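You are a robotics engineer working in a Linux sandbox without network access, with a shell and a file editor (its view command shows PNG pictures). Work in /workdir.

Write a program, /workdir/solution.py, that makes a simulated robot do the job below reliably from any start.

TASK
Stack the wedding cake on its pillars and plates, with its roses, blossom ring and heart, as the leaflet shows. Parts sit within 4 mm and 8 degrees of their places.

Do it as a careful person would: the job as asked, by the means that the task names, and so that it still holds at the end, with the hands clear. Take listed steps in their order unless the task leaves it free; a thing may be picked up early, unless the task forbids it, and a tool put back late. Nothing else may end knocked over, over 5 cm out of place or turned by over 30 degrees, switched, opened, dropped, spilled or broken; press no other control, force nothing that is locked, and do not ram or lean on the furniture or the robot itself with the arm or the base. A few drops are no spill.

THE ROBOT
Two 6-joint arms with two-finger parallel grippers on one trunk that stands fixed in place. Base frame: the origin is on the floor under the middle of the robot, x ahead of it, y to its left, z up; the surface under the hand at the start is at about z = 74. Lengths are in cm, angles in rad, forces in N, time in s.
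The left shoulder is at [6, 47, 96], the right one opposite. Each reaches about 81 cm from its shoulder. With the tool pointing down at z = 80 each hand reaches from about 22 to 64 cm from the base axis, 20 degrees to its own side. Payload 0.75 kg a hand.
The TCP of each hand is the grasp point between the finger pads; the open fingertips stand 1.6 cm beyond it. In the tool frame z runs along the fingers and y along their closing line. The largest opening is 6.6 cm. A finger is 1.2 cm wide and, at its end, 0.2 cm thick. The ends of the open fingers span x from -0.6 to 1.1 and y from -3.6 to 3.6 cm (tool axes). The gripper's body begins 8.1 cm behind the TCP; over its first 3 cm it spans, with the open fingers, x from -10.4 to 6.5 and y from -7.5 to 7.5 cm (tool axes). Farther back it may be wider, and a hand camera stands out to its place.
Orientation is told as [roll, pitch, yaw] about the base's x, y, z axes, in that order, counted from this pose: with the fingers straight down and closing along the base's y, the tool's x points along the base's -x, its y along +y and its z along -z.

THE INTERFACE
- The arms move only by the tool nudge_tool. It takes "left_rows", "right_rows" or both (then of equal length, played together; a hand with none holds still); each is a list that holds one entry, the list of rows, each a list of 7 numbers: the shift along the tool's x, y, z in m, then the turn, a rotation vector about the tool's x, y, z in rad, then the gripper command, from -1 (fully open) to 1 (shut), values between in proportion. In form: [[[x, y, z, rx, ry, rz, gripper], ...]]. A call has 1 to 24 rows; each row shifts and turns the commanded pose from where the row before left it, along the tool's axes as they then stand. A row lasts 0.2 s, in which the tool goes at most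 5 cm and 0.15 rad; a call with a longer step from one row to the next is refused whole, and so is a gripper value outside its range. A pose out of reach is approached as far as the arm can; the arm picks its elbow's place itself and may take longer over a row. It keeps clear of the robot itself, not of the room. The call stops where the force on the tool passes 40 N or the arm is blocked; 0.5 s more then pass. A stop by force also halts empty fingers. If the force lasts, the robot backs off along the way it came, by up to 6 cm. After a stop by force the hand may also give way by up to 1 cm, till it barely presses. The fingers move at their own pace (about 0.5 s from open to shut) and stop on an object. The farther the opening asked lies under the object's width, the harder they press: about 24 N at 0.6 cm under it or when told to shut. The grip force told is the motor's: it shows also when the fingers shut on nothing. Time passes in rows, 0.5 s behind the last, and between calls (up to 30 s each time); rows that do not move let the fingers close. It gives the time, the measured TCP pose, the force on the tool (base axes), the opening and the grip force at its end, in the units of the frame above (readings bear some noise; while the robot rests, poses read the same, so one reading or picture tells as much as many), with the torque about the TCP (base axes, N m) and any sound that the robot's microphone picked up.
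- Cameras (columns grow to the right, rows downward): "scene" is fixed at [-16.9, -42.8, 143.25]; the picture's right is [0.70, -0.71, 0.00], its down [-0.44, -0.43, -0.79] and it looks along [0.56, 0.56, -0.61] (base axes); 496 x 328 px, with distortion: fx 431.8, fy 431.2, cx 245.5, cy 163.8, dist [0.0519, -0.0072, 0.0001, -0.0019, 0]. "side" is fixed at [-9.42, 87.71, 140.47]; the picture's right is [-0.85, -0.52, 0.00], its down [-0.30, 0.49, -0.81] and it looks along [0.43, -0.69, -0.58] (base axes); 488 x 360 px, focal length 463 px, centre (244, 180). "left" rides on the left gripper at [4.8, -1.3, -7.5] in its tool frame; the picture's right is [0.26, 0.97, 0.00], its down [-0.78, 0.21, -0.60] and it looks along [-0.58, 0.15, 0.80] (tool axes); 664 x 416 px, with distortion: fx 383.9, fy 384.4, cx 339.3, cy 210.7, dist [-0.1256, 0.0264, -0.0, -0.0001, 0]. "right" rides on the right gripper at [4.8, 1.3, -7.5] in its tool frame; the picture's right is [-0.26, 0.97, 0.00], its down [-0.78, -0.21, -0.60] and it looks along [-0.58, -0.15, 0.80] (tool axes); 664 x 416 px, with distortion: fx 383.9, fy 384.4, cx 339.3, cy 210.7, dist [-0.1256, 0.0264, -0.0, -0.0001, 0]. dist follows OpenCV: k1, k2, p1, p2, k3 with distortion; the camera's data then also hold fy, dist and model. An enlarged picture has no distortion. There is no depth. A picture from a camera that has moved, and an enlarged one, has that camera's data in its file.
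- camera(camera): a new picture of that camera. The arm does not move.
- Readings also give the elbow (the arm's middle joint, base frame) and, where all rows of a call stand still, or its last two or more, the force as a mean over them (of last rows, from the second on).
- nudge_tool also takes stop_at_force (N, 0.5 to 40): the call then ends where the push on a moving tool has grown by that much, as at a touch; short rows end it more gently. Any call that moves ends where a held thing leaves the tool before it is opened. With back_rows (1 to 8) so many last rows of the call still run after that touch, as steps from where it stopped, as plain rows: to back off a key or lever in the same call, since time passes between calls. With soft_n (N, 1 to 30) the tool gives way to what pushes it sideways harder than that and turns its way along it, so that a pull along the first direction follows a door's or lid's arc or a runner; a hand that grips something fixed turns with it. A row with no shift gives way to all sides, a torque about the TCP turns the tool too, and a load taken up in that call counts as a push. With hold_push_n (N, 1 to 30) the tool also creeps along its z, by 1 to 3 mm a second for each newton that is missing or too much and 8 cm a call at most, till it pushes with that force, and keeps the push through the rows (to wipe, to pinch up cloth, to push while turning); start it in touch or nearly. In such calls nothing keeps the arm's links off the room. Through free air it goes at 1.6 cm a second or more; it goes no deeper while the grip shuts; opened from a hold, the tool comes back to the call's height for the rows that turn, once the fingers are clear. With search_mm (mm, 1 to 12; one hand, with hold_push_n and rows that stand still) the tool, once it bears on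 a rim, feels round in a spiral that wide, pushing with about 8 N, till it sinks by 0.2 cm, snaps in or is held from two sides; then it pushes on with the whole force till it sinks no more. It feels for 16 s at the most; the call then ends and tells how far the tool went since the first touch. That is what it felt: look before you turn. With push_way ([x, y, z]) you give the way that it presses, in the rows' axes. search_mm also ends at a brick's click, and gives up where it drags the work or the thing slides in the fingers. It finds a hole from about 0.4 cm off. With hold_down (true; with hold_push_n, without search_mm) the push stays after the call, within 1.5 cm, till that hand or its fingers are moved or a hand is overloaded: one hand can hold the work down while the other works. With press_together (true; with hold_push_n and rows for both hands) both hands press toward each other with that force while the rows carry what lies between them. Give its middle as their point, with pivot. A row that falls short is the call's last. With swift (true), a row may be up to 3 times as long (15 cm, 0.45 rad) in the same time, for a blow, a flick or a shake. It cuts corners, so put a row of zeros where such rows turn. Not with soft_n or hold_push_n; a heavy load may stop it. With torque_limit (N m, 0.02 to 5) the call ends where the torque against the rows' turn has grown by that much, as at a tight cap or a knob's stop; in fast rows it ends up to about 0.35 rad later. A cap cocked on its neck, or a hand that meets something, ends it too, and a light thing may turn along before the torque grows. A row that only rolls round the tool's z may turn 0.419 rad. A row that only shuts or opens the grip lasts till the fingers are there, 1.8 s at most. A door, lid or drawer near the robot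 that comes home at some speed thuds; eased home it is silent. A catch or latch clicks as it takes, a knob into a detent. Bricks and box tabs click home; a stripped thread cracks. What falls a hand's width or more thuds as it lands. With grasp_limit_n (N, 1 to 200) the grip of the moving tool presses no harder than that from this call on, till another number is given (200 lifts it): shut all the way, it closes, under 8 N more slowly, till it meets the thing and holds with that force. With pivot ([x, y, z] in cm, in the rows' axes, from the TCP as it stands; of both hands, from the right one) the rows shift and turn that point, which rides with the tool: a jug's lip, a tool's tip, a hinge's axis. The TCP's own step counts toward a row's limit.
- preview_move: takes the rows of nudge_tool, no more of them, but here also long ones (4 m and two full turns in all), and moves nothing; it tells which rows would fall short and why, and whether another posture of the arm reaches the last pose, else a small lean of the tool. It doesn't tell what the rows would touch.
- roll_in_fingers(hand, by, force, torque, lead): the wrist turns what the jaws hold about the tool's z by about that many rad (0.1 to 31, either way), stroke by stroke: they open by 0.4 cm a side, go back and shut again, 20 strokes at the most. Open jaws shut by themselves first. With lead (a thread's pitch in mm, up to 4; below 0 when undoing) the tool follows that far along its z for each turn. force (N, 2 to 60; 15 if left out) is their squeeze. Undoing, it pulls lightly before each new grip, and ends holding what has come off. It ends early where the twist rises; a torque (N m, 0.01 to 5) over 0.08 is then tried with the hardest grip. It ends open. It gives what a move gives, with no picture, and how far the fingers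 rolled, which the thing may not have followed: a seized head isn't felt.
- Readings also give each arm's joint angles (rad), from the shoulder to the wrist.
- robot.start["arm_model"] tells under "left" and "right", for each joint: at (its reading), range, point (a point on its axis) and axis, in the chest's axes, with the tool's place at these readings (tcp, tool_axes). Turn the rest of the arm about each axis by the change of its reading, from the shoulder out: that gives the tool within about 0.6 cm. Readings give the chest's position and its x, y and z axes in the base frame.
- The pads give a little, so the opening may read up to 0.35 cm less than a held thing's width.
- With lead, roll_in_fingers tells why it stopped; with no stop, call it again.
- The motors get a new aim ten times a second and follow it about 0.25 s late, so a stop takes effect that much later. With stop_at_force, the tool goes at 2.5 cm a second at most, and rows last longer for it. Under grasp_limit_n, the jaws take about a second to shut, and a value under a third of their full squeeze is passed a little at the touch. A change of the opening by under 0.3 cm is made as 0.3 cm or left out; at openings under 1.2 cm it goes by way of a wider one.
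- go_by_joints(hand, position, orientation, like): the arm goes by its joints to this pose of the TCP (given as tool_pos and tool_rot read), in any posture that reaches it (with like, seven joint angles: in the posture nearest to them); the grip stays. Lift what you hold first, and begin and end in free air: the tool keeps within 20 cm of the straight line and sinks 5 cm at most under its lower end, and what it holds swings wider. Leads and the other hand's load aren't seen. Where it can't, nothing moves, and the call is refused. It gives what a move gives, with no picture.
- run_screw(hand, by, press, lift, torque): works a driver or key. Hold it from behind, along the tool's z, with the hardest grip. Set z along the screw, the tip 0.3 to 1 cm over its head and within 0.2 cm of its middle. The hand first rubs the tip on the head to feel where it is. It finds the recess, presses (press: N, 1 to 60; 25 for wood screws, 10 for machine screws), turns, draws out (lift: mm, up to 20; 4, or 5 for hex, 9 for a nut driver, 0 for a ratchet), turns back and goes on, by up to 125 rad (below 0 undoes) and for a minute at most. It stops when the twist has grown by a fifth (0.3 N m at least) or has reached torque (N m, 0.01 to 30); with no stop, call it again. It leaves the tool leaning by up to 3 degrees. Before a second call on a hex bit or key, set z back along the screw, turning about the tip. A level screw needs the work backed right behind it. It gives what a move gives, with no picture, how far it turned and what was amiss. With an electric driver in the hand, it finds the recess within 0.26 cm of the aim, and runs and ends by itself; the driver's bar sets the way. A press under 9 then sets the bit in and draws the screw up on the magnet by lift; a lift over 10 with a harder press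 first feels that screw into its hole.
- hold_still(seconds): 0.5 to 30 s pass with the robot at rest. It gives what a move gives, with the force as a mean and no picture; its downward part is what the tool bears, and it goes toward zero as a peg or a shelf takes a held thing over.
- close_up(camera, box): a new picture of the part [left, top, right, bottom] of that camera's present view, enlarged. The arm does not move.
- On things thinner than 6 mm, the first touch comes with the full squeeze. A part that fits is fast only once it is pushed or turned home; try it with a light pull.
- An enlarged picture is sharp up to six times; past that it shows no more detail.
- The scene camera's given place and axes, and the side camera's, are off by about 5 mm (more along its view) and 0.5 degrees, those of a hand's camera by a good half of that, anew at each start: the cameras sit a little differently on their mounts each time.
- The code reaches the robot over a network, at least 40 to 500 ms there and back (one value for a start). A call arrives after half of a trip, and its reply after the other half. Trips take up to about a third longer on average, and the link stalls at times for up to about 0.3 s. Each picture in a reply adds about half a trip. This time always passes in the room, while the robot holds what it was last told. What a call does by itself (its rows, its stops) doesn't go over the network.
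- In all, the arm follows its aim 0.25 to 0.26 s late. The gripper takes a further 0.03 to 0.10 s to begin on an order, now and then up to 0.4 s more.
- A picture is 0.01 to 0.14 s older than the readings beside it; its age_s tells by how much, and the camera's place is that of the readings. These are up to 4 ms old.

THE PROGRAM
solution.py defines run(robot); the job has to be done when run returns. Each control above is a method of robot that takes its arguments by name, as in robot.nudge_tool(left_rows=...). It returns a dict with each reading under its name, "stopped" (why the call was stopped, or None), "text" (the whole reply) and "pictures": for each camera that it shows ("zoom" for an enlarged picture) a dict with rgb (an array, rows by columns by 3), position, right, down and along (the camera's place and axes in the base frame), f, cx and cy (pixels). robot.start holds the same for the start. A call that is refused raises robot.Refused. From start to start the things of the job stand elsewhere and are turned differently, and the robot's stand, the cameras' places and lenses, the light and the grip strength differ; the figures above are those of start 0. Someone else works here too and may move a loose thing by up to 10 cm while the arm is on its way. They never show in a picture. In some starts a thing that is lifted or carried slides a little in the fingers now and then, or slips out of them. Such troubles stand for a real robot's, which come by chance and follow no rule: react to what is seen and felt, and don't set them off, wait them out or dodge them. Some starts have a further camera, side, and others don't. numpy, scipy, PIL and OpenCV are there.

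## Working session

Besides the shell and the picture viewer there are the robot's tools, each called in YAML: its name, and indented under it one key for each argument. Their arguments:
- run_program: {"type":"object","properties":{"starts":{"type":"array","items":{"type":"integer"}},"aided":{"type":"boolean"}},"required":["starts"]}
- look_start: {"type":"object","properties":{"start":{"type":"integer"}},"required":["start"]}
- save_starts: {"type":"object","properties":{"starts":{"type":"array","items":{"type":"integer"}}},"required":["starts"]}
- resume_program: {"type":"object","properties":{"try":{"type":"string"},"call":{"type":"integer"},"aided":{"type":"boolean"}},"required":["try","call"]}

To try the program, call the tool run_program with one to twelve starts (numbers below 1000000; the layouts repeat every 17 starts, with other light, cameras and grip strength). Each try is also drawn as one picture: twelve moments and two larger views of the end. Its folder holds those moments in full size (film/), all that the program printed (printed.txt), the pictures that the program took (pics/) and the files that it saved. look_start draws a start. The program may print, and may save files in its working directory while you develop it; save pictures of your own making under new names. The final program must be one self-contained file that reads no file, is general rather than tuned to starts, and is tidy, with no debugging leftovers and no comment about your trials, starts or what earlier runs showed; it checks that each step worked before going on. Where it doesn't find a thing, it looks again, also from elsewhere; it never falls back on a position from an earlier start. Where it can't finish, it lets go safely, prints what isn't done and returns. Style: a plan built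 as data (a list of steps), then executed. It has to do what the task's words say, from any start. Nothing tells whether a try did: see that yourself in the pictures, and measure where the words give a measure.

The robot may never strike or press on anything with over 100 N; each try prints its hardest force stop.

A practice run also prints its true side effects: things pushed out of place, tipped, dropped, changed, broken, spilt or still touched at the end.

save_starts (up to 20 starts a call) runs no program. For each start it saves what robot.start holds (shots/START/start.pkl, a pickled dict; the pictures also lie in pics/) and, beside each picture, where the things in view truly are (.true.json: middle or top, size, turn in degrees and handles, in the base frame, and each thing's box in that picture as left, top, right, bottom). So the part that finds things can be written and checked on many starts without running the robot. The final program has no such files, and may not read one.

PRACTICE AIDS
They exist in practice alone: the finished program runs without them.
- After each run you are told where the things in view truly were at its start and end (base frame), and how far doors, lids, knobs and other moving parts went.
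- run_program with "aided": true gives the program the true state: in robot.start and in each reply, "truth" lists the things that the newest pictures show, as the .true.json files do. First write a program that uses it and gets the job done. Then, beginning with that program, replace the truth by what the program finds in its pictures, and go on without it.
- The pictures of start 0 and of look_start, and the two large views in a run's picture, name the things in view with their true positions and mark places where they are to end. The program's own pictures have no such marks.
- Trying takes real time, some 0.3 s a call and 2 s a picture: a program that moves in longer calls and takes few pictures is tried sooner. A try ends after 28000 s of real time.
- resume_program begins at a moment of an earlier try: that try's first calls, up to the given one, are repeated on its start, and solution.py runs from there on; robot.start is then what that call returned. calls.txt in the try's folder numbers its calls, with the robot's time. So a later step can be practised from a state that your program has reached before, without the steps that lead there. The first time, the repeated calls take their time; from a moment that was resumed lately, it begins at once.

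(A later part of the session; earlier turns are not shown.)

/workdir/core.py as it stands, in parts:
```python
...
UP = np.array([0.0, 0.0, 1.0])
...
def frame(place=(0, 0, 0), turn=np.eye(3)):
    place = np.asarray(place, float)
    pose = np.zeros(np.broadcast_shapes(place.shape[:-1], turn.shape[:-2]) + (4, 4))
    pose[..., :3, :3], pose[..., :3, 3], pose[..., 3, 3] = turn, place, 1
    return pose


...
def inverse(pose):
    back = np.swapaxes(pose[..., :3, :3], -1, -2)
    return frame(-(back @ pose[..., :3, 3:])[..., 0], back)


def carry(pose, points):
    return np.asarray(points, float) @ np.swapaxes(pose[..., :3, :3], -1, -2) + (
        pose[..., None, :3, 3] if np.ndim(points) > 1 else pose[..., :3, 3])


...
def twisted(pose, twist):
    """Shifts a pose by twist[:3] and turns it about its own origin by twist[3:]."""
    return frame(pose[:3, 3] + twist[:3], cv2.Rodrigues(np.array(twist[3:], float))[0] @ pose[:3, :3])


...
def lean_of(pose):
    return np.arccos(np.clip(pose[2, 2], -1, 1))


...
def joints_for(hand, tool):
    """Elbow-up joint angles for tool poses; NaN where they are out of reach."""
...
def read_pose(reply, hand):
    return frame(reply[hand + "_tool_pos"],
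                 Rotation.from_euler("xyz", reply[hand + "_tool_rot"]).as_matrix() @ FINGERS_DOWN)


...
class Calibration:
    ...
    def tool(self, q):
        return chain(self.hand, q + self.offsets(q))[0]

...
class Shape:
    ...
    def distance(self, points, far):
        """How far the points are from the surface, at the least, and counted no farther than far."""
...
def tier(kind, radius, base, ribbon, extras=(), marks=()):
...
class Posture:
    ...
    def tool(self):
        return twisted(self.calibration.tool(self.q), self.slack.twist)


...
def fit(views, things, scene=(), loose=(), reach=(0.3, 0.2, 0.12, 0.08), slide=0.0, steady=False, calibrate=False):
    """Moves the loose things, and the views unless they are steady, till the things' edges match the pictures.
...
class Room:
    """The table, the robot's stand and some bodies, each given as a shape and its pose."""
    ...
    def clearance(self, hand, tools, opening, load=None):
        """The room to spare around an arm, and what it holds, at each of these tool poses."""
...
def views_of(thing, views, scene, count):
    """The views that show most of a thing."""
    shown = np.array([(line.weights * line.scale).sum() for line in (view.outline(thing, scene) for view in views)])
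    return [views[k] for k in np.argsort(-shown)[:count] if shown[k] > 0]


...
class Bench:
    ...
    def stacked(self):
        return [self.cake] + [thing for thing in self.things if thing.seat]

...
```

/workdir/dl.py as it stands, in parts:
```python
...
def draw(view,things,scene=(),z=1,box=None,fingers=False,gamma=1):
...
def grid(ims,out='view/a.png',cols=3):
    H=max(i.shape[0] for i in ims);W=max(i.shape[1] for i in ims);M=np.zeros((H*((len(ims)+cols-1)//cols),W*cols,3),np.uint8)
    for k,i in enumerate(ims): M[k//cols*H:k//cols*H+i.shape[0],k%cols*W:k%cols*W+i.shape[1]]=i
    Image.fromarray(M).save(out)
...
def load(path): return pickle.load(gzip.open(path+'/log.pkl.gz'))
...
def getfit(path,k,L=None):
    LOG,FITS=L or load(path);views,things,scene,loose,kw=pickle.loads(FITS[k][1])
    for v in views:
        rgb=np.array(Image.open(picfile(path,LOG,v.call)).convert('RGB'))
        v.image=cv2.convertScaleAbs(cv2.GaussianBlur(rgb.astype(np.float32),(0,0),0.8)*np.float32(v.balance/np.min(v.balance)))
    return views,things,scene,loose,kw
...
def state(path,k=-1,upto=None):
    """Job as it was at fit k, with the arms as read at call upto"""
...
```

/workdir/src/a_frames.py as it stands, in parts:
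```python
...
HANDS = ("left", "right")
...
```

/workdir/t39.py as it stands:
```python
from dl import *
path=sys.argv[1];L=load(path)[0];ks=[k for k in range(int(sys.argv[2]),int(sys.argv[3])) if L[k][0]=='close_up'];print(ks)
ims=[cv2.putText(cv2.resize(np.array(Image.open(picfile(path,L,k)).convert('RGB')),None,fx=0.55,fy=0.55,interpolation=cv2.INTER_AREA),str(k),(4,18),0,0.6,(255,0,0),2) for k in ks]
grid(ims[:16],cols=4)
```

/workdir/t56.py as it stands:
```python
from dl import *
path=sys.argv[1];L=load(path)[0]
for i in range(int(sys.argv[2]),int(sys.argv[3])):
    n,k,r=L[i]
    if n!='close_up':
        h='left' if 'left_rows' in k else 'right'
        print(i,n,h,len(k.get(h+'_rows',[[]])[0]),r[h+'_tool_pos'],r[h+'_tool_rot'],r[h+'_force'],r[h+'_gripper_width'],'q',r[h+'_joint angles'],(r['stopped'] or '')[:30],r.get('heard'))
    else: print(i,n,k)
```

View /workdir/view/a.png

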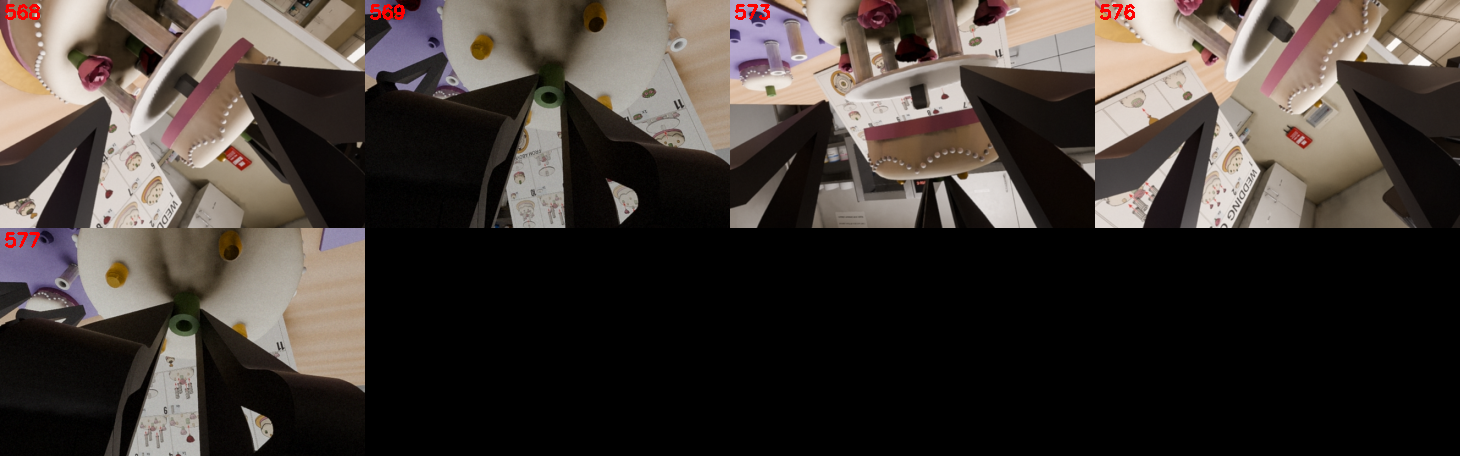

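```bash
cd /workdir; python t56.py runs/023_start42 583 612 | cut -c1-200; python t39.py runs/023_start42 588 640; grep -n "STOP" runs/023_start42/notes.txt | cut -c1-100
```

```text
583 nudge_tool left 8 [48.0, 30.99, 83.71] [0.03, -0.253, 2.14] [0.0, 0.3, 4.3] 1.36 q [0.414, 0.635, 0.0, 1.403, -0.117, 1.332, 2.597]  None
584 nudge_tool left 8 [47.84, 31.14, 83.48] [0.028, -0.258, 2.145] [6.0, -1.4, 2.4] 1.36 q [0.415, 0.635, 0.0, 1.414, -0.12, 1.325, 2.606]  None
585 nudge_tool left 7 [47.87, 31.13, 82.26] [0.021, -0.253, 2.147] [1.6, -0.6, 4.0] 1.36 q [0.415, 0.653, 0.0, 1.428, -0.124, 1.288, 2.613]  None
586 nudge_tool left 2 [47.84, 31.12, 82.22] [0.023, -0.255, 2.147] [-1.7, 1.7, 3.6] 3.16 q [0.415, 0.653, 0.0, 1.429, -0.124, 1.288, 2.613]  None
587 nudge_tool left 11 [48.39, 30.28, 86.01] [0.021, -0.255, 2.15] [1.6, 0.6, -8.8] 3.16 q [0.428, 0.621, 0.0, 1.346, -0.119, 1.403, 2.613]  None
588 nudge_tool left 24 [40.0, 52.53, 107.56] [-0.012, -0.236, 0.163] [14.6, 1.3, 7.0] 3.16 q [-0.169, -0.202, 0.0, 1.759, 0.014, 1.351, -0.01]  None
589 nudge_tool left 2 [39.98, 52.54, 107.55] [-0.016, -0.236, 0.164] [11.0, 0.9, 4.0] 6.55 q [-0.173, -0.202, 0.0, 1.759, 0.019, 1.351, -0.014]  None
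590 nudge_tool right 21 [40.22, -52.44, 108.25] [0.03, -0.257, -0.145] [1.2, 0.7, -7.8] 6.61 q [-0.18, -0.209, 0.0, 1.747, 0.04, 1.349, -0.042]  None
591 nudge_tool left 20 [53.89, 31.57, 90.47] [0.053, 0.789, 1.328] [-21.2, 1.6, 0.6] 6.55 q [0.037, 0.714, 0.0, 1.206, 0.754, 1.515, 1.182]  None
592 close_up {'camera': 'left', 'box': [0, 0, 664, 416]}
593 nudge_tool left 17 [37.37, 30.31, 89.26] [-0.021, -0.092, 0.078] [14.0, -7.6, -2.1] 6.55 q [0.508, 0.087, 0.0, 2.054, -0.04, 0.911, 0.607]  None
594 close_up {'camera': 'left', 'box': [0, 0, 664, 416]}
595 nudge_tool left 18 [39.44, 39.01, 89.08] [-0.026, -0.134, -1.19] [9.9, -3.2, -4.4] 6.55 q [0.161, 0.08, 0.0, 2.075, 0.157, 0.946, -1.121]  None
596 close_up {'camera': 'left', 'box': [0, 0, 664, 416]}
597 nudge_tool left 24 [49.97, 20.75, 88.87] [0.025, -0.071, 1.187] [-17.8, 13.3, -2.2] 6.55 q [0.564, 0.649, 0.0, 1.175, -0.066, 1.356, 1.766]  None
598 nudge_tool left 4 [50.16, 19.76, 88.74] [0.012, -0.087, 1.319] [-19.9, 12.6, -1.4] 6.55 q [0.583, 0.681, 0.0, 1.124, -0.079, 1.379, 1.92]  None
599 close_up {'camera': 'left', 'box': [0, 0, 664, 416]}
600 nudge_tool left 24 [56.29, 36.09, 87.96] [-0.058, -0.227, -1.077] [22.4, -2.8, -1.4] 6.55 q [0.129, 0.583, 0.0, 1.342, 0.239, 1.141, -1.047]  None
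601 nudge_tool left 16 [57.38, 46.69, 88.14] [0.398, -0.056, -2.428] [22.2, 2.5, -2.5] 6.55 q [-0.131, 0.525, 0.0, 1.473, 0.431, 1.004, -2.756]  None
602 close_up {'camera': 'left', 'box': [0, 0, 664, 416]}
603 nudge_tool left 24 [43.28, 28.12, 89.18] [0.108, 0.171, -0.469] [16.1, -8.8, -4.1] 6.55 q [0.517, 0.424, 0.0, 1.564, -0.103, 1.332, 0.07]  None
604 nudge_tool left 9 [39.21, 25.35, 89.8] [0.365, 0.007, 0.096] [13.6, -10.6, -4.3] 6.55 q [0.702, 0.407, 0.0, 1.602, -0.25, 1.408, 0.871]  None
605 close_up {'camera': 'left', 'box': [0, 0, 664, 416]}
606 nudge_tool left 22 [55.56, 25.19, 90.83] [0.218, 0.299, 1.943] [-22.9, 5.9, -1.2] 6.55 q [0.281, 0.712, 0.0, 1.04, 0.375, 1.4, 2.124]  None
607 close_up {'camera': 'left', 'box': [0, 0, 664, 416]}
608 nudge_tool left 24 [41.2, 33.39, 88.85] [0.081, -0.017, -0.598] [16.5, -6.5, -2.9] 6.55 q [0.408, 0.188, 0.0, 1.93, -0.091, 0.993, -0.141]  None
609 nudge_tool left 10 [37.18, 35.73, 88.05] [0.147, 0.075, -1.217] [14.2, -6.5, -1.9] 6.55 q [0.44, 0.065, 0.0, 2.142, -0.201, 0.895, -0.658]  None
610 close_up {'camera': 'left', 'box': [0, 0, 664, 416]}
611 nudge_tool left 24 [42.76, 31.51, 88.49] [-0.37, 0.427, 0.826] [-12.9, 0.9, 2.4] 6.55 q [0.133, 0.248, 0.0, 1.974, 0.695, 0.96, 0.62]  None
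[592, 594, 596, 599, 602, 605, 607, 610, 613, 615, 617, 619, 621, 623, 626, 629, 631, 633, 635, 638]
231:579 STOP stopped in row 6 (left hand): the force on the tool passed its limit at 40 N (the readi
258:752 STOP None thud
```

View /workdir/view/a.png

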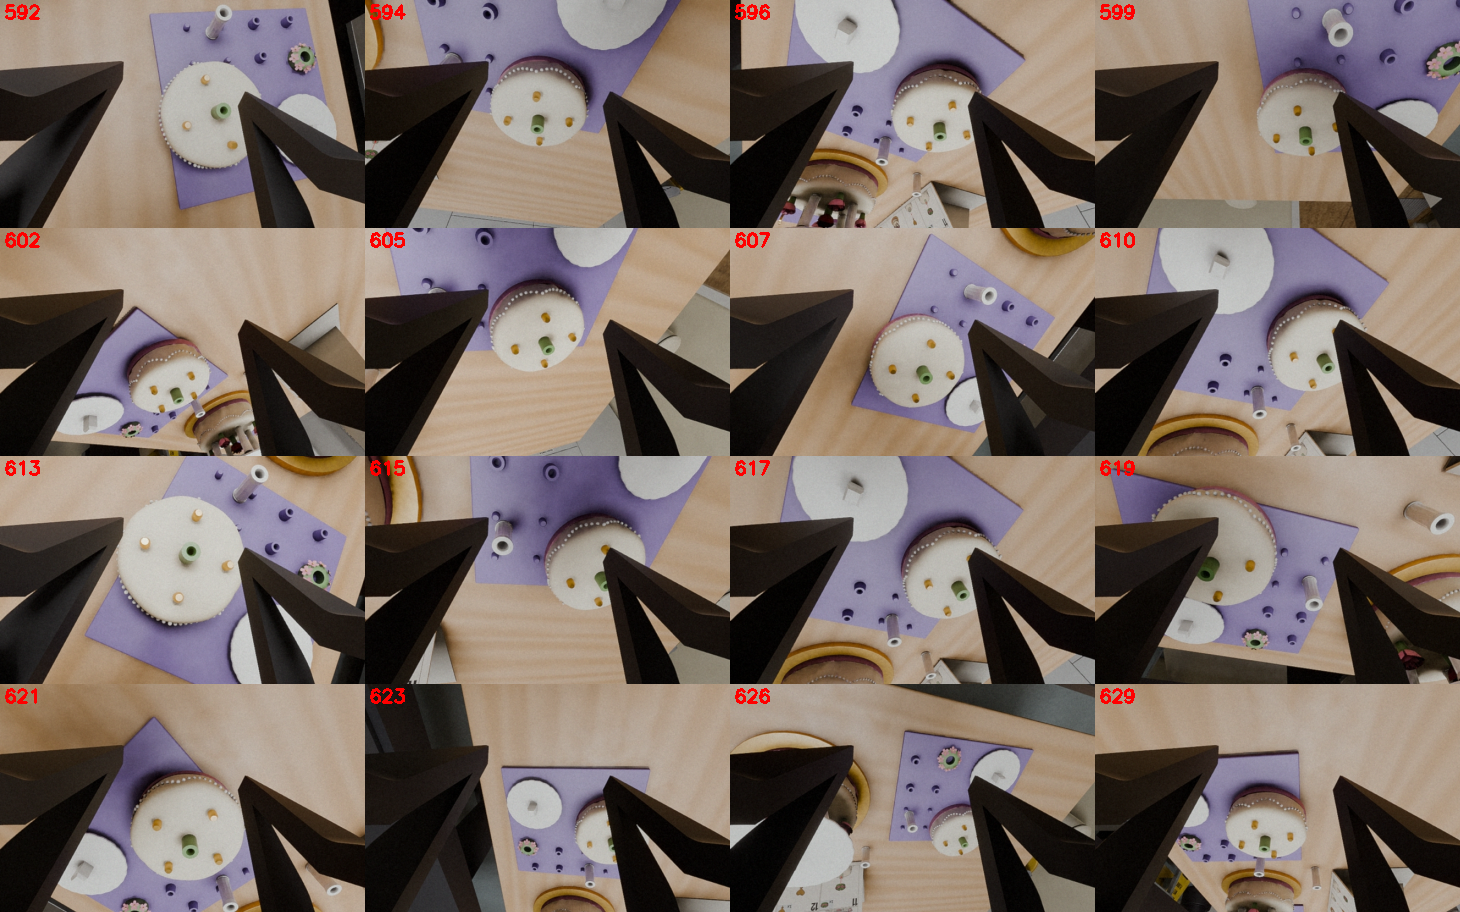

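```bash
cd /workdir; python - <<'E'
from dl import *
path='runs/023_start42';L=load(path);ims=[]
views,things,scene,loose,kw=getfit(path,82,L);fit(views,things,scene,loose,**kw)
print([(t.kind,round(t.score,2),round(t.seen)) for t in things])
ims+=[draw(v,things,scene,z=0.75,gamma=0.6) for v in views]
views,things,scene,loose,kw=getfit(path,77,L);fit(views,things,scene,loose,**kw)
print([(t.kind,round(t.score,2),round(t.seen)) for t in things])
p=[t for t in things if t.kind=='large'][0]
ims+=[draw(v,things,scene,z=0.75,gamma=0.6) for v in views_of(p,views,scene,3)]
grid(ims,cols=3)
E
```

```text
[('bottom', np.float64(0.24), 31), ('large', np.float64(0.33), 38), ('long', np.float64(0.33), 9), ('long', np.float64(0.31), 16), ('long', np.float64(0.26), 11), ('long', np.float64(0.33), 13), ('middle', np.float64(0.6), 48)]
[('bottom', np.float64(0.39), 362), ('large', np.float64(0.14), 31), ('long', np.float64(0.42), 22), ('long', np.float64(0.43), 32), ('long', np.float64(0.38), 23), ('long', np.float64(0.58), 31)]
```

View /workdir/view/a.png

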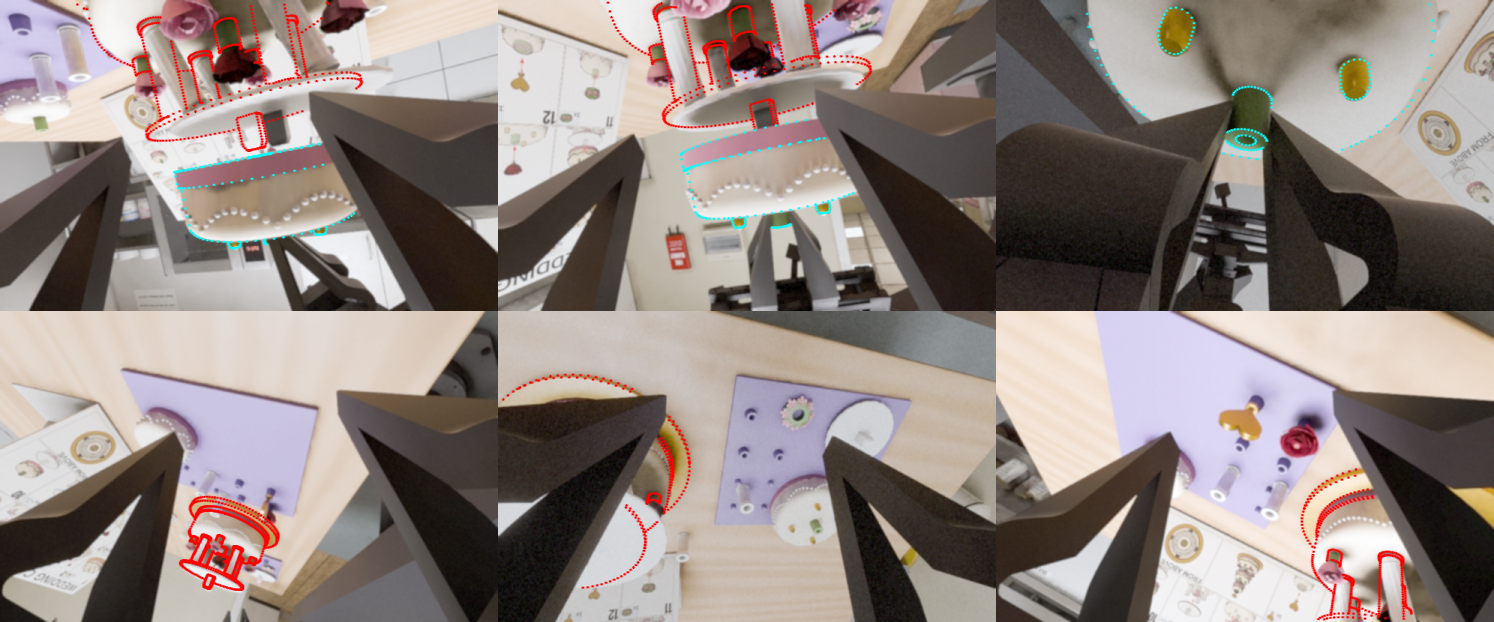

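```bash
cd /workdir; python - <<'E'
from dl import *
import glob
L=load('runs/023_start42')[0]
for i in(570,578,579): print(i,L[i][2]['left_tool_pos'],L[i][2]['left_force'],{k:v for k,v in L[i][2].items() if not k.startswith(('left_','right_','chest','pic','truth'))})
print(np.array(L[580][1]['left_rows'][0])[:5]*100)
rows=[]
for p in sorted(glob.glob('runs/02[023]_start*')):
    L=load(p)[0]
    for n,k,r in L:
        for h in HANDS:
            if h+'_rows' in k: rows.append((r[h+'_joint angles'][3],np.linalg.norm(r[h+'_force']),1.25<r[h+'_gripper_width']<1.6,int(p.split('start')[1]),r[h+'_joint angles'][5]))
R=np.array(rows)
for lo in np.arange(0.4,1.5,0.1):
    s=R[(R[:,0]>=lo)&(R[:,0]<lo+0.1)]
    if len(s): print('%.1f'%lo,len(s),np.percentile(s[:,1],[50,90,99,100]),s[s[:,1].argmax()])
for st in np.unique(R[:,3]):
    s=R[(R[:,3]==st)];print(int(st),'%.0f'%s[:,1].max(),'%.1f'%np.percentile(s[:,1]*np.sin(s[:,0].clip(0,1.57)),97),end=' | ')
E
sed -n 112,219p src/a_frames.py
```

```text
570 [43.07, 0.57, 97.63] [-19.6, 26.8, -10.5] {'stopped': None, 't': 1500.8, "left joints allow a turn about the tool's z of": [3.316, -2.618]}
578 [43.16, 0.54, 96.71] [-6.7, 8.8, -4.7] {'stopped': 'stopped in row 6 (left hand): the force on the tool passed its limit at 40 N (the readings are from after the stop); the commanded pose is now the measured one', 't': 1527.7, "left joints allow a turn about the tool's z of": [3.316, -2.618], 'stops so far': '1, the hardest at 40 N', 'stopped in row 6 (left hand)': 'the force on the tool passed its limit at 40 N (the readings are from after the stop); the commanded pose is now the measured one'}
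579 [43.17, 0.54, 96.71] [-5.8, 6.6, -4.0] {'stopped': None, 't': 1529.5, 'stops so far': '1, the hardest at 40 N'}
[[ -0.04   0.87  -1.63  -1.37  -1.95  -7.72 100.  ]
 [  0.08   0.44  -0.36  -0.87  -0.29  -3.85 100.  ]
 [  0.31   1.06  -0.42  -2.3   -0.1   -9.12 100.  ]
 [  0.22   1.09  -0.38  -2.31  -0.07  -9.09 100.  ]
 [  0.18   1.16  -0.35  -2.56   0.22  -9.08 100.  ]]
0.4 25 [26.77 34.11 34.49 34.57] [ 0.49 34.57  0.   42.    1.66]
0.5 78 [29.57 34.63 35.61 35.84] [ 0.59 35.84  0.   42.    1.7 ]
0.6 241 [27.17 32.85 35.74 36.23] [ 0.67 36.23  0.   28.    1.11]
0.7 551 [25.8  31.92 35.71 37.72] [ 0.72 37.72  1.   25.    1.42]
0.8 570 [24.68 29.55 33.36 35.65] [ 0.81 35.65  0.   25.    1.16]
0.9 1003 [22.14 26.88 29.95 32.06] [ 0.93 32.06  0.   42.    1.12]
1.0 1128 [16.79 24.63 27.18 31.92] [ 1.03 31.92  0.   18.    0.65]
1.1 1203 [17.82 23.34 26.14 27.35] [ 1.11 27.35  0.   46.    1.9 ]
1.2 1406 [14.06 21.57 24.1  25.79] [ 1.22 25.79  0.   25.    1.45]
1.3 1285 [14.04 20.2  22.32 25.28] [ 1.3  25.28  0.   25.    0.9 ]
1.4 1347 [14.07 19.17 21.24 23.22] [ 1.43 23.22  0.   42.    0.89]
18 33 20.5 | 25 38 22.2 | 27 35 21.2 | 28 36 22.7 | 29 32 20.2 | 30 30 21.3 | 31 32 22.1 | 32 34 21.7 | 33 34 20.6 | 34 38 21.5 | 35 33 20.4 | 36 35 21.3 | 37 35 21.6 | 38 33 20.6 | 42 37 22.0 | 46 35 21.6 | 48 36 21.5 | # ---------------------------------------------------------------- kinematics

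SHOULDER = {"left": np.array([6.0, 47.0, 96.0]), "right": np.array([6.0, -47.0, 96.0])}
SIDE = {"left": 1, "right": -1}
UPPER_ARM, FOREARM, WRIST_TO_TCP = np.array([5.955, 0.0, 30.0]), 30.0, 19.97
JOINT_LOW = np.array([-3.054, -1.815, 0.035, -3.054, -1.833, -3.054])
JOINT_HIGH = np.array([3.054, 1.222, 3.107, 3.054, 2.199, 3.054])
FLANGE_TO_TOOL = np.array([[0, 0, 1.0], [0, 1, 0], [-1, 0, 0]])
FINGERS_DOWN = np.diag([-1.0, 1.0, -1.0])


def chain(hand, q):
    """The tool's pose, and each joint's axis and a point on it."""
    sign = -SIDE[hand]
    waist = about(2, sign * q[0])
    upper = waist @ about(1, q[1])
    fore = upper @ about(1, q[2] - np.pi / 2)
    rolled = fore @ about(0, sign * q[3])
    bent = rolled @ about(1, q[4])
    elbow = SHOULDER[hand] + upper @ UPPER_ARM
    wrist = elbow + fore[:, 0] * FOREARM
    tool = frame(wrist + bent[:, 0] * WRIST_TO_TCP, bent @ about(0, sign * q[5]) @ FLANGE_TO_TOOL)
    axes = np.array([sign * UP, waist[:, 1], waist[:, 1], sign * fore[:, 0], rolled[:, 1], sign * bent[:, 0]])
    return tool, axes, np.array([SHOULDER[hand], SHOULDER[hand], elbow, wrist, wrist, wrist])


def joints_for(hand, tool):
    """Elbow-up joint angles for tool poses; NaN where they are out of reach."""
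    sign = -SIDE[hand]
    wrist = tool[..., :3, 3] - tool[..., :3, 2] * WRIST_TO_TCP - SHOULDER[hand]
    waist, radius = np.arctan2(wrist[..., 1], wrist[..., 0]), np.hypot(wrist[..., 0], wrist[..., 1])
    upper, kink = np.linalg.norm(UPPER_ARM), np.arctan2(UPPER_ARM[0], UPPER_ARM[2])
    cosine = ((wrist ** 2).sum(-1) - upper ** 2 - FOREARM ** 2) / (2 * upper * FOREARM)
    bend = np.arccos(np.where(abs(cosine) <= 1, cosine, np.nan))
    shoulder = (np.arctan2(radius, wrist[..., 2]) - kink
                - np.arctan2(FOREARM * np.sin(bend), upper + FOREARM * np.cos(bend)))
    fore = about(2, waist) @ about(1, shoulder + bend + kink - np.pi / 2)
    rest = np.swapaxes(fore, -1, -2) @ tool[..., :3, :3] @ FLANGE_TO_TOOL.T
    return np.stack([sign * waist, shoulder, bend + kink,
                     sign * np.arctan2(rest[..., 1, 0], -rest[..., 2, 0]),
                     np.arccos(np.clip(rest[..., 0, 0], -1, 1)),
                     sign * np.arctan2(rest[..., 0, 1], rest[..., 0, 2])], -1)


def tool_turn(heading, tilt, roll=0.0):
    """Fingers tilted from straight down toward the heading; at roll 0 the camera is underneath."""
    return about(2, heading) @ about(1, -np.asarray(tilt)) @ FINGERS_DOWN @ about(2, roll)


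def read_pose(reply, hand):
    return frame(reply[hand + "_tool_pos"],
                 Rotation.from_euler("xyz", reply[hand + "_tool_rot"]).as_matrix() @ FINGERS_DOWN)


def camera_pose(picture):
    axes = np.array([picture["right"], picture["down"], picture["along"]], float).T
    return frame(picture["position"], Rotation.from_matrix(axes).as_matrix())


class Calibration:
    """Where an arm's tool and camera truly are: joint offsets, sag under gravity and the camera's seat."""

    SPREAD = np.r_[[0.02] * 3, [0.04] * 3, 0.0005, 0.001, 0.02, 0.02, [0.3] * 3, [0.008] * 3]

    def __init__(self, hand, mount):
        self.hand, self.given_mount = hand, mount
        self.values = np.zeros(16)
        self.info = np.diag(self.SPREAD ** -2.0)

    def loads(self, q):
        tool, axes, points = chain(self.hand, q)
        masses = ((0.8, (points[1] + points[2]) / 2, 2), (0.9, (points[2] + points[3]) / 2, 3),
                  (1.0, points[3] + 8 * tool[:3, 2] - tool[:3, 0], 6))
        torque = np.zeros(6)
        for mass, centre, carriers in masses:
            torque[:carriers] += (cross(centre - points, -0.0981 * mass * UP) * axes).sum(1)[:carriers]
        return np.diag(torque)[:, 1:5]

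    def offsets(self, q):
        return self.values[:6] + self.loads(q) @ self.values[6:10]

    def tool(self, q):
        return chain(self.hand, q + self.offsets(q))[0]

    def joints(self, tool):
        """The joint readings at which the tool truly has this pose; for many poses, without the sag."""
        q = joints_for(self.hand, tool) - self.values[:6]
        return q - self.loads(q) @ self.values[6:10] if q.ndim == 1 else q

    def mount(self):
        return twisted(self.given_mount, self.values[10:])

    def sensitivity(self, q):
        """How the values move the tool, and the camera besides, as twists about the TCP."""
        tool, axes, points = chain(self.hand, q + self.offsets(q))
        by_joint = np.vstack([cross(axes, tool[:3, 3] - points).T, axes.T])
        turn = tool[:3, :3]
        seat = np.zeros((6, 16))
        seat[:3, 10:13] = seat[3:, 13:] = turn
        seat[:3, 13:] = cross(turn @ self.mount()[:3, 3], turn.T).T
        return np.hstack([by_joint, by_joint @ self.loads(q), np.zeros((6, 6))]), seat

    def error(self):
        return self.values

    def update(self, step):
        self.values = self.values + step
```

```bash
cd /workdir; cat > t57.py <<'E'
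from dl import *
path='runs/023_start42';L=load(path)[0]
J=state(path,75,580);A=J.arms['left']
stack=Room([(t.shape,t.pose) for t in J.stacked()])
def poses(i,h):
    # commanded poses, reckoned back from the end reading
    rows=np.array(L[i][1][h+'_rows'][0]);P=[np.eye(4)]
    for r in rows: P.append(P[-1]@frame(r[:3]*100,Rotation.from_rotvec(r[3:6]).as_matrix()))
    j=max(k for k in range(i) if h+'_tool_pos' in L[k][2])
    return read_pose(L[j][2],h)@np.array(P)
post=[t for t in J.things if t.kind=='large'][0];top=carry(post.pose,3.4*UP);print('post top',top,A.slack.twist)
v=getfit(path,75)[0][-1];A.slack=v.postures['left'].slack
for P in poses(580,'left')[:12]:
    T=twisted(A.calibration.tool(joints_for('left',P)),A.slack.twist);tier=T@A.held.pose
    print(P[:3,3],tier[:3,3]-top,round(lean_of(tier)*57,1),stack.clearance('left',T[None],1.4,A.held),A.held.shape.distance(carry(inverse(tier),top[None]),5))
for i in range(588,626):
    for h in HANDS:
        if h+'_rows' in L[i][1]:
            B=J.arms[h];T=np.array([B.calibration.tool(joints_for(h,P)) for P in poses(i,h)]);print(i,h,stack.clearance(h,T,6.6).min().round(1),end='; ')
E
python t57.py
```

```text
post top [43.19 -0.25 89.43] [0. 0. 0. 0. 0. 0.]
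[43.17  0.54 96.71] [-0.    0.23  0.12] 1.4 [0.11] [0.11]
[43.35  1.48 98.29] [0.3  1.07 1.72] 0.4 [1.7] [1.71]
[43.39  1.96 98.6 ] [0.36 1.53 2.04] 0.3 [2.03] [2.03]
[43.42  3.1  98.91] [0.42 2.67 2.37] 0.3 [2.35] [2.36]
[43.45  4.24 99.2 ] [0.47 3.82 2.67] 0.3 [2.5] [2.65]
[43.43  5.43 99.47] [0.46 5.04 2.95] 0.3 [2.5] [2.92]
[43.45  6.58 99.75] [0.5  6.19 3.25] 0.3 [2.5] [3.21]
[ 43.47   7.72 100.04] [0.54 7.34 3.55] 0.3 [2.5] [3.51]
[ 43.5    8.86 100.34] [0.59 8.49 3.85] 0.3 [2.5] [3.81]
[ 43.52   9.99 100.63] [0.63 9.63 4.15] 0.2 [2.5] [4.11]
[ 43.55  11.12 100.93] [ 0.68 10.78  4.46] 0.2 [2.5] [4.59]
[ 43.57  12.26 101.24] [ 0.72 11.93  4.76] 0.2 [2.5] [5.]
588 left 2.5; 589 left 2.5; 590 right 2.5; 591 left 2.5; 593 left 2.5; 595 left 2.5; 597 left 2.5; 598 left 2.5; 600 left 2.5; 601 left 2.5; 603 left 2.5; 604 left 2.5; 606 left 2.5; 608 left 2.5; 609 left 2.5; 611 left 2.5; 612 left 2.5; 614 left 2.5; 616 left 2.5; 618 left 2.5; 620 left 2.5; 622 left 2.5; 624 left 2.5; 625 left 2.5; 
```

```bash
cd /workdir; awk '$1>=75 && $1<=515' runs/023_start46/notes.txt | grep -v "glide\|settle\|shut" | cut -c1-190
```

```text
76 SURVEY missing [] [32.92 19.74 74.02] 0.12102281697133617 edge 18.24130334738273
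76 CASE shift
76 PICK pink left [30.47  3.58 74.94] lean 0 tilt 30  spot 0 gap 1.6
80    fit#0 1 pin 0.22/3 moved [ 0.59 -2.48 -0.    0.    0.02 -0.01] slack [-0.03  0.14  0.01  0.   -0.    0.  ]
94    fit#1 3 bot 0.68/86 pin 0.63/22 moved [-1.16 -0.62  0.48  2.23 -0.08 -0.6 ] slack [-1.    0.12  0.3   0.15 -0.25 -0.12]
94    fit#2 3 bot 0.69/86 pin 0.64/22 moved [ 0.02 -0.01 -0.    0.58  0.1   1.02] slack [-1.    0.13  0.3   0.15 -0.25 -0.12]
94   regain 0.64 slid [-1.12  0.29  0.49] [ 3.48 -0.1   1.13]
100    fit#3 3 bot 0.68/87 pin 0.64/23 moved [0.01 0.   0.13 0.31 0.03 0.42] slack [-1.36  0.37 -0.21  0.12 -0.26 -0.15]
100    observe 0.64 [ 0.08 -0.13 17.07  0.05  0.03  0.  ]
103    fit#4 2 bot 0.61/55 pin 0.46/5 moved [ 0.65  0.28  1.03 -0.01  0.13  0.04] slack [-0.9   0.52  0.12  0.05 -0.39 -0.23]
103    fit#5 2 bot 0.62/55 pin 0.46/5 moved [ 0.46  0.29  1.26 -0.02 -0.3   0.05] slack [-0.93  0.43  0.22  0.01 -0.39 -0.24]
103    fit#6 2 bot 0.62/55 pin 0.46/5 moved [ 0.05  0.01 -0.07 -0.03  0.17  0.21] slack [-0.91  0.47  0.18  0.03 -0.4  -0.24]
103   regain 0.46 slid [0.58 0.36 1.19] [0.08 0.46 0.2 ]
103    observe 0.46 [ 0.13 -0.17 -0.03 -0.2  -0.05  0.  ]
107 INJECT doubt
107 TROUBLE a part (pink) is not where it should be [40.16 19.75 80.58]  ['execute', 'advance', '_chk']
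111 ON CAKE
127    fit#7 6 bot 0.65/424 moved [-27.25 -10.28   0.21  -0.07   0.02   2.1 ] slack [ 0.35 -0.88 -1.36  0.12  0.23  0.11]
147    fit#8 7 bot 0.58/462 lef 0.50/49 rig 0.51/51 lar 0.68/24 sma 0.62/21 top 0.29/3 rin 0.66/10 sho 0.66/86 moved [-0.08 -0.07 -0.04 -1.45  0.75 -0.43] slack [ 0.44  0.51  1.26  0.12 -0.2
161 EVERYWHERE
205    fit#9 18 bot 0.55/476 moved [-27.25 -10.28   0.21  -0.07   0.02   2.1 ] slack [ 0.48 -0.56 -0.46 -0.1  -0.06 -0.04]
205    fit#10 18 bot 0.55/478 lef 0.53/251 rig 0.53/265 moved [ 0.07 -0.38 -0.04  0.04  0.06 -0.21] slack [ 1.62 -2.5   0.8   0.02 -0.03 -0.13]
226 ON CAKE
243    fit#11 6 bot 0.65/426 moved [-27.25 -10.28   0.21  -0.07   0.02   2.1 ] slack [ 0.37 -0.97 -1.26  0.21  0.17  0.11]
243 FOUND [('short', array([35.77, -1.85, 74.83]), 0), ('red', array([24.96,  3.29, 74.84]), 0)] missing ['pink']
243 PICK pink left [30.49 -1.6  74.88] lean 0 tilt 30  spot 3 gap 1.6
248    fit#12 1 pin 0.16/4 moved [ 1.81 -1.65  0.01  0.01  0.01  0.07] slack [-0.1   0.09 -0.05  0.    0.    0.  ]
264    fit#13 3 bot 0.69/129 pin 0.60/22 moved [-1.05 -0.81 -0.4   1.66 -0.4  -1.8 ] slack [-1.04  0.61  0.28 -0.05 -0.1  -0.1 ]
264    fit#14 3 bot 0.70/128 pin 0.59/23 moved [ 0.01  0.    0.01  0.01 -0.15 -0.62] slack [-1.02  0.6   0.29 -0.05 -0.09 -0.1 ]
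264   regain 0.59 slid [-0.75  0.58 -0.44] [ 2.14 -0.62 -3.41]
270    fit#15 3 bot 0.68/126 pin 0.66/22 moved [ 0.16 -0.02 -0.3  -1.1   0.23 -0.73] slack [-0.96  1.   -0.28  0.01 -0.06 -0.18]
270    observe 0.66 [ 0.45  0.39 16.87  0.63  0.13 -0.  ]
273    fit#16 2 bot 0.65/70 pin 0.42/3 moved [ 0.45  0.36  0.67  1.11 -0.51 -0.68] slack [-0.64  1.04  0.   -0.04 -0.03 -0.12]
273    fit#17 2 bot 0.65/70 pin 0.42/3 moved [ 0.26  0.38  0.84  0.96 -1.16 -0.84] slack [-0.67  1.02  0.02 -0.04 -0.02 -0.13]
273    fit#18 2 bot 0.65/70 pin 0.46/3 moved [-0.02 -0.11  0.02  0.17  0.07 -0.31] slack [-0.68  1.01  0.02 -0.04 -0.03 -0.13]
273   regain 0.46 slid [0.68 0.88 0.68] [ 1.35 -1.2  -1.47]
273    observe 0.42 [ 0.49  0.6  -0.28 -0.41 -0.66 -0.  ]
277    fit#19 2 bot 0.61/99 pin 0.49/4 moved [ 0.04 -0.51 -0.12 -0.48  1.07 -0.01] slack [-1.06  0.26  0.64 -0.07 -0.08 -0.1 ]
277   CHECK True 0.46 [ 0.55  0.38 -0.42 -0.55  0.28  0.  ]
277 PICK pink left [33.26 36.02 74.7 ] lean 0 tilt 30  spot 1 gap 1.6
279    fit#20 1 pin 0.20/4 moved [ 2.15 -1.2   0.02  0.03 -0.   -0.06] slack [-0.12  0.07 -0.1  -0.    0.    0.  ]
291    fit#21 3 bot 0.59/65 pin 0.64/20 moved [ 0.93  0.66 -0.72 -0.28 -1.67  1.54] slack [-1.52  1.11  0.16 -0.28 -0.44 -0.02]
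291    fit#22 3 bot 0.59/65 pin 0.64/19 moved [-0.01  0.04 -0.02  0.35 -0.03  0.79] slack [-1.5   1.13  0.13 -0.29 -0.45 -0.05]
291   regain 0.64 slid [ 1.57  0.16 -1.12] [ 0.33 -1.79  3.35]
295    fit#23 3 bot 0.59/65 pin 0.68/19 moved [-0.19  0.05  0.3   0.11 -0.03  0.26] slack [-1.37  1.36  0.4  -0.28 -0.46 -0.07]
295    observe 0.68 [ 0.55  0.56 17.15  0.02 -0.01 -0.  ]
298    fit#24 2 bot 0.44/34 pin 0.49/5 moved [ 0.29  0.24  0.84 -1.29  0.58  0.62] slack [-1.58  1.3   0.27 -0.21 -0.41 -0.18]
298    fit#25 2 bot 0.45/34 pin 0.49/5 moved [ 0.23  0.36  0.99 -1.24  0.64  1.05] slack [-1.6   1.28  0.34 -0.19 -0.39 -0.17]
298    fit#26 2 bot 0.43/34 pin 0.51/5 moved [-0.21  0.36  0.47 -0.61 -0.11  0.51] slack [-2.5   1.24  0.53 -0.26 -0.45 -0.11]
298   regain 0.51 slid [-0.17 -0.23  1.63] [-2.73  0.49  2.24]
298    observe 0.49 [ 0.76  0.23  0.92  1.01  0.91 -0.  ]
302    fit#27 2 bot 0.42/33 pin 0.36/6 moved [-0.38 -0.86 -0.89 -0.03 -0.65  0.04] slack [-3.67  0.55  1.78 -0.48 -0.6  -0.12]
302   CHECK True 0.35 [-0.01 -0.04 -0.29  0.2  -0.19 -0.  ]
302 PICK pink left [28.6  41.32 74.9 ] lean 0 tilt 30  spot 2 gap 1.6
304    fit#28 1 pin 0.18/4 moved [ 0.65 -3.46 -0.01  0.02 -0.    0.06] slack [-0.04  0.2   0.04  0.    0.    0.  ]
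320    fit#29 3 bot 0.63/103 pin 0.64/21 moved [-0.8  -0.06  1.86  0.06  0.19 -0.06] slack [-0.59  1.1   0.1   0.13 -0.31 -0.11]
320    fit#30 3 bot 0.63/103 pin 0.62/21 moved [-0.03  0.    0.15 -0.11 -0.07 -0.16] slack [-0.59  1.07  0.22  0.03 -0.24 -0.06]
320   regain 0.62 slid [-0.89 -0.02  2.04] [-0.04  0.16 -0.26]
325    fit#31 3 bot 0.61/100 pin 0.63/21 moved [-0.2   0.13  0.19  0.71 -0.52  0.6 ] slack [-0.85  1.11  0.22  0.03 -0.29 -0.14]
325    observe 0.63 [ 0.09 -0.3  17.    0.17 -0.76  0.  ]
328    fit#32 2 bot 0.52/35 pin 0.53/5 moved [ 0.51  0.56 -0.02 -0.3  -0.57  0.14] slack [-0.17  1.16 -0.39  0.09 -0.27 -0.2 ]
328    observe 0.53 [ 0.4  -0.05  0.02  1.15 -0.91  0.  ]
332    fit#33 2 bot 0.55/38 pin 0.38/4 moved [-1.26  0.42 -0.34 -1.2   0.23 -0.06] slack [-0.77  0.74  0.3   0.11 -0.49 -0.16]
332   CHECK True 0.37 [-0.12 -0.52  0.02  1.5   0.65  0.  ]
332 TROUBLE a part for the pink roses was not found ['execute', 'advance', 'choose']
336 EVERYWHERE
381    fit#34 18 bot 0.53/518 moved [-27.25 -10.28   0.21  -0.07   0.02   2.1 ] slack [ 0.52 -0.87 -0.52  0.03 -0.03 -0.22]
381    fit#35 18 bot 0.52/520 lef 0.51/260 rig 0.54/261 moved [ 0.14 -0.27 -0.02  0.03  0.03 -0.07] slack [ 2.17 -0.95  0.38 -0.08  0.08 -0.07]
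406 ON CAKE
423    fit#36 6 bot 0.56/303 moved [-27.25 -10.28   0.21  -0.07   0.02   2.1 ] slack [-1.74 -0.67 -1.32  0.19 -0.03 -0.02]
423   CHECK True 0.27 [ 0.03  0.16 -0.79 -0.85 -0.08  0.  ]
423 FOUND [('short', array([35.85, -1.91, 74.86]), 2), ('pink', array([40.15, 19.78, 80.5 ]), 1)] missing []
423 INJECT shift
423 PICK red right [24.84  3.64 74.74] lean 0 tilt 42  spot 0 gap 1.6
427    fit#37 1  moved [ 0.89  1.59  0.01 -0.01  0.   -0.03] slack [-0.05 -0.09 -0.04 -0.    0.    0.  ]
442    fit#38 3 bot 0.08/77 red 0.61/21 moved [ 0.96  1.44 -8.99 -1.23  1.27  0.18] slack [-3.47 -8.63 -4.54  0.24  0.26  0.29]
442    fit#39 3 bot 0.08/77 red 0.60/21 moved [-0.07  0.08 -0.53 -0.24 -1.18 -0.58] slack [-2.66 -8.19 -5.51 -0.19  0.01  0.02]
442   regain 0.60 slid [ 0.89  1.08 -9.51] [-2.06  0.05 -0.66]
442 STACK MOVED? [37.92 17.74 74.02]
461    fit#40 6 bot 0.45/399 moved [ 0.4  -0.16 -0.01  0.    0.02  0.15] slack [-1.06  0.69  0.06 -0.08 -0.38  0.14]
461 STACK AT [32.96 19.64 74.  ] 0.19607582320211422
471    fit#41 3 bot 0.60/96 red 0.59/20 moved [-1.57 -0.62  5.15 -0.23 -0.1   0.02] slack [-0.12 -1.4  -2.02 -0.32  0.48  0.07]
471    fit#42 3 bot 0.60/96 red 0.59/20 moved [-0.06 -0.02  0.11 -0.3  -0.18 -0.27] slack [-0.16 -1.46 -1.96 -0.31  0.47  0.07]
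471   regain 0.59 slid [-1.59 -0.61  5.18] [-0.71 -0.28 -0.38]
478    fit#43 3 bot 0.59/97 red 0.61/20 moved [ 0.09  0.01 -0.11 -0.07  0.16 -0.22] slack [ 0.08 -1.7  -1.73 -0.29  0.55  0.07]
478    observe 0.61 [ 0.24  0.22 18.06 -0.13 -0.06 -0.  ]
481    fit#44 2 bot 0.50/53 red 0.28/7 moved [ 0.04  0.36  0.56 -0.44  0.33  0.45] slack [-0.31 -2.14 -2.7  -0.19  0.58  0.12]
481    fit#45 2 bot 0.51/47 red 0.16/3 moved [ 5.26  0.48  3.63  0.37 -1.91 -0.45] slack [-0.31 -2.14 -2.75 -0.16  0.57  0.13]
481    fit#46 2 bot 0.52/49 red 0.31/8 moved [ 0.1  -0.1   0.49 -0.2   1.15  0.49] slack [-0.28 -2.06 -2.78 -0.18  0.6   0.15]
481   regain 0.31 slid [ 6.82 -3.9   1.82] [-0.28 14.25  0.42]
481    observe 0.28 [0.49 1.49 5.17 0.16 0.62 0.  ]
484    fit#47 2 bot 0.50/43 moved [ 1.58  0.18  0.37  0.02 -1.97  0.27] slack [-0.12 -1.78 -2.18 -0.12  0.62  0.15]
484    fit#48 2 bot 0.50/43 moved [ 2.3   0.07 -0.03 -0.18 -1.13  0.19] slack [-0.11 -1.79 -2.17 -0.12  0.63  0.14]
484    fit#49 2 bot 0.50/43 red 0.39/8 moved [-0.16 -0.05  0.49 -0.04 -2.13  0.43] slack [-0.09 -1.59 -2.28 -0.14  0.59  0.19]
484   regain 0.39 slid [ 5.39 -5.15  1.25] [-1.69 23.99  3.25]
484    observe 0.39 [ -0.23 -10.42  -0.06 -20.49  12.87  -0.  ]
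485   JAM
493    fit#50 3 bot 0.51/82 red 0.44/22 moved [-5.5   4.72  4.32 -0.81 -5.8   2.68] slack [-7.81 -4.71 -0.32  0.05 -1.12 -1.81]
493    fit#51 3 bot 0.58/81 red 0.66/24 moved [-0.23  5.14 -3.75  0.84  0.65 -1.88] slack [-0.92 -2.94 -1.46  0.33 -0.35  0.09]
493   regain 0.66 slid [-4.64  4.78 -1.17] [  1.06 -18.91  -3.22]
500    fit#52 3 bot 0.57/85 red 0.66/23 moved [ 0.12  0.1  -0.62  0.58 -0.23 -0.04] slack [-0.77 -2.2  -1.33  0.35 -0.31  0.08]
500    fit#53 3 bot 0.56/85 red 0.66/23 moved [ 0.02  0.01 -0.06  0.37  0.02  0.35] slack [-0.75 -2.17 -1.35  0.36 -0.3   0.09]
500   regain 0.66 slid [ 0.19  0.24 -0.74] [ 1.34 -0.19  0.61]
504    fit#54 3 bot 0.57/85 red 0.61/23 moved [ 0.07 -0.05 -0.2   0.21  0.25  0.13] slack [-0.79 -2.71 -1.85  0.33 -0.26  0.09]
504    observe 0.61 [-0.05 -0.99 15.85 -0.37 -0.01  0.  ]
507    fit#55 2 bot 0.57/48 red 0.20/3 moved [ 0.71  0.31  0.81  0.58  1.01 -0.82] slack [-0.5  -1.95 -1.92  0.41 -0.17  0.08]
507    fit#56 2 bot 0.57/48 red 0.35/4 moved [ 2.52 -0.46 -1.03  0.8   5.99 -1.82] slack [-0.49 -1.96 -1.92  0.42 -0.17  0.08]
507    fit#57 2 bot 0.57/48 red 0.35/4 moved [ 0.03 -0.15 -0.07  0.18  0.05 -0.42] slack [-0.49 -1.96 -1.93  0.42 -0.17  0.08]
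507   regain 0.35 slid [1.24 0.41 0.98] [ 1.28  6.67 -2.9 ]
507    observe 0.20 [-0.02  0.1  -0.58 -1.41 -0.84  0.  ]
511 INJECT doubt
511 TROUBLE a part (red) is not where it should be [32.96 19.65 81.1 ]  ['execute', 'advance', '_chk']
```

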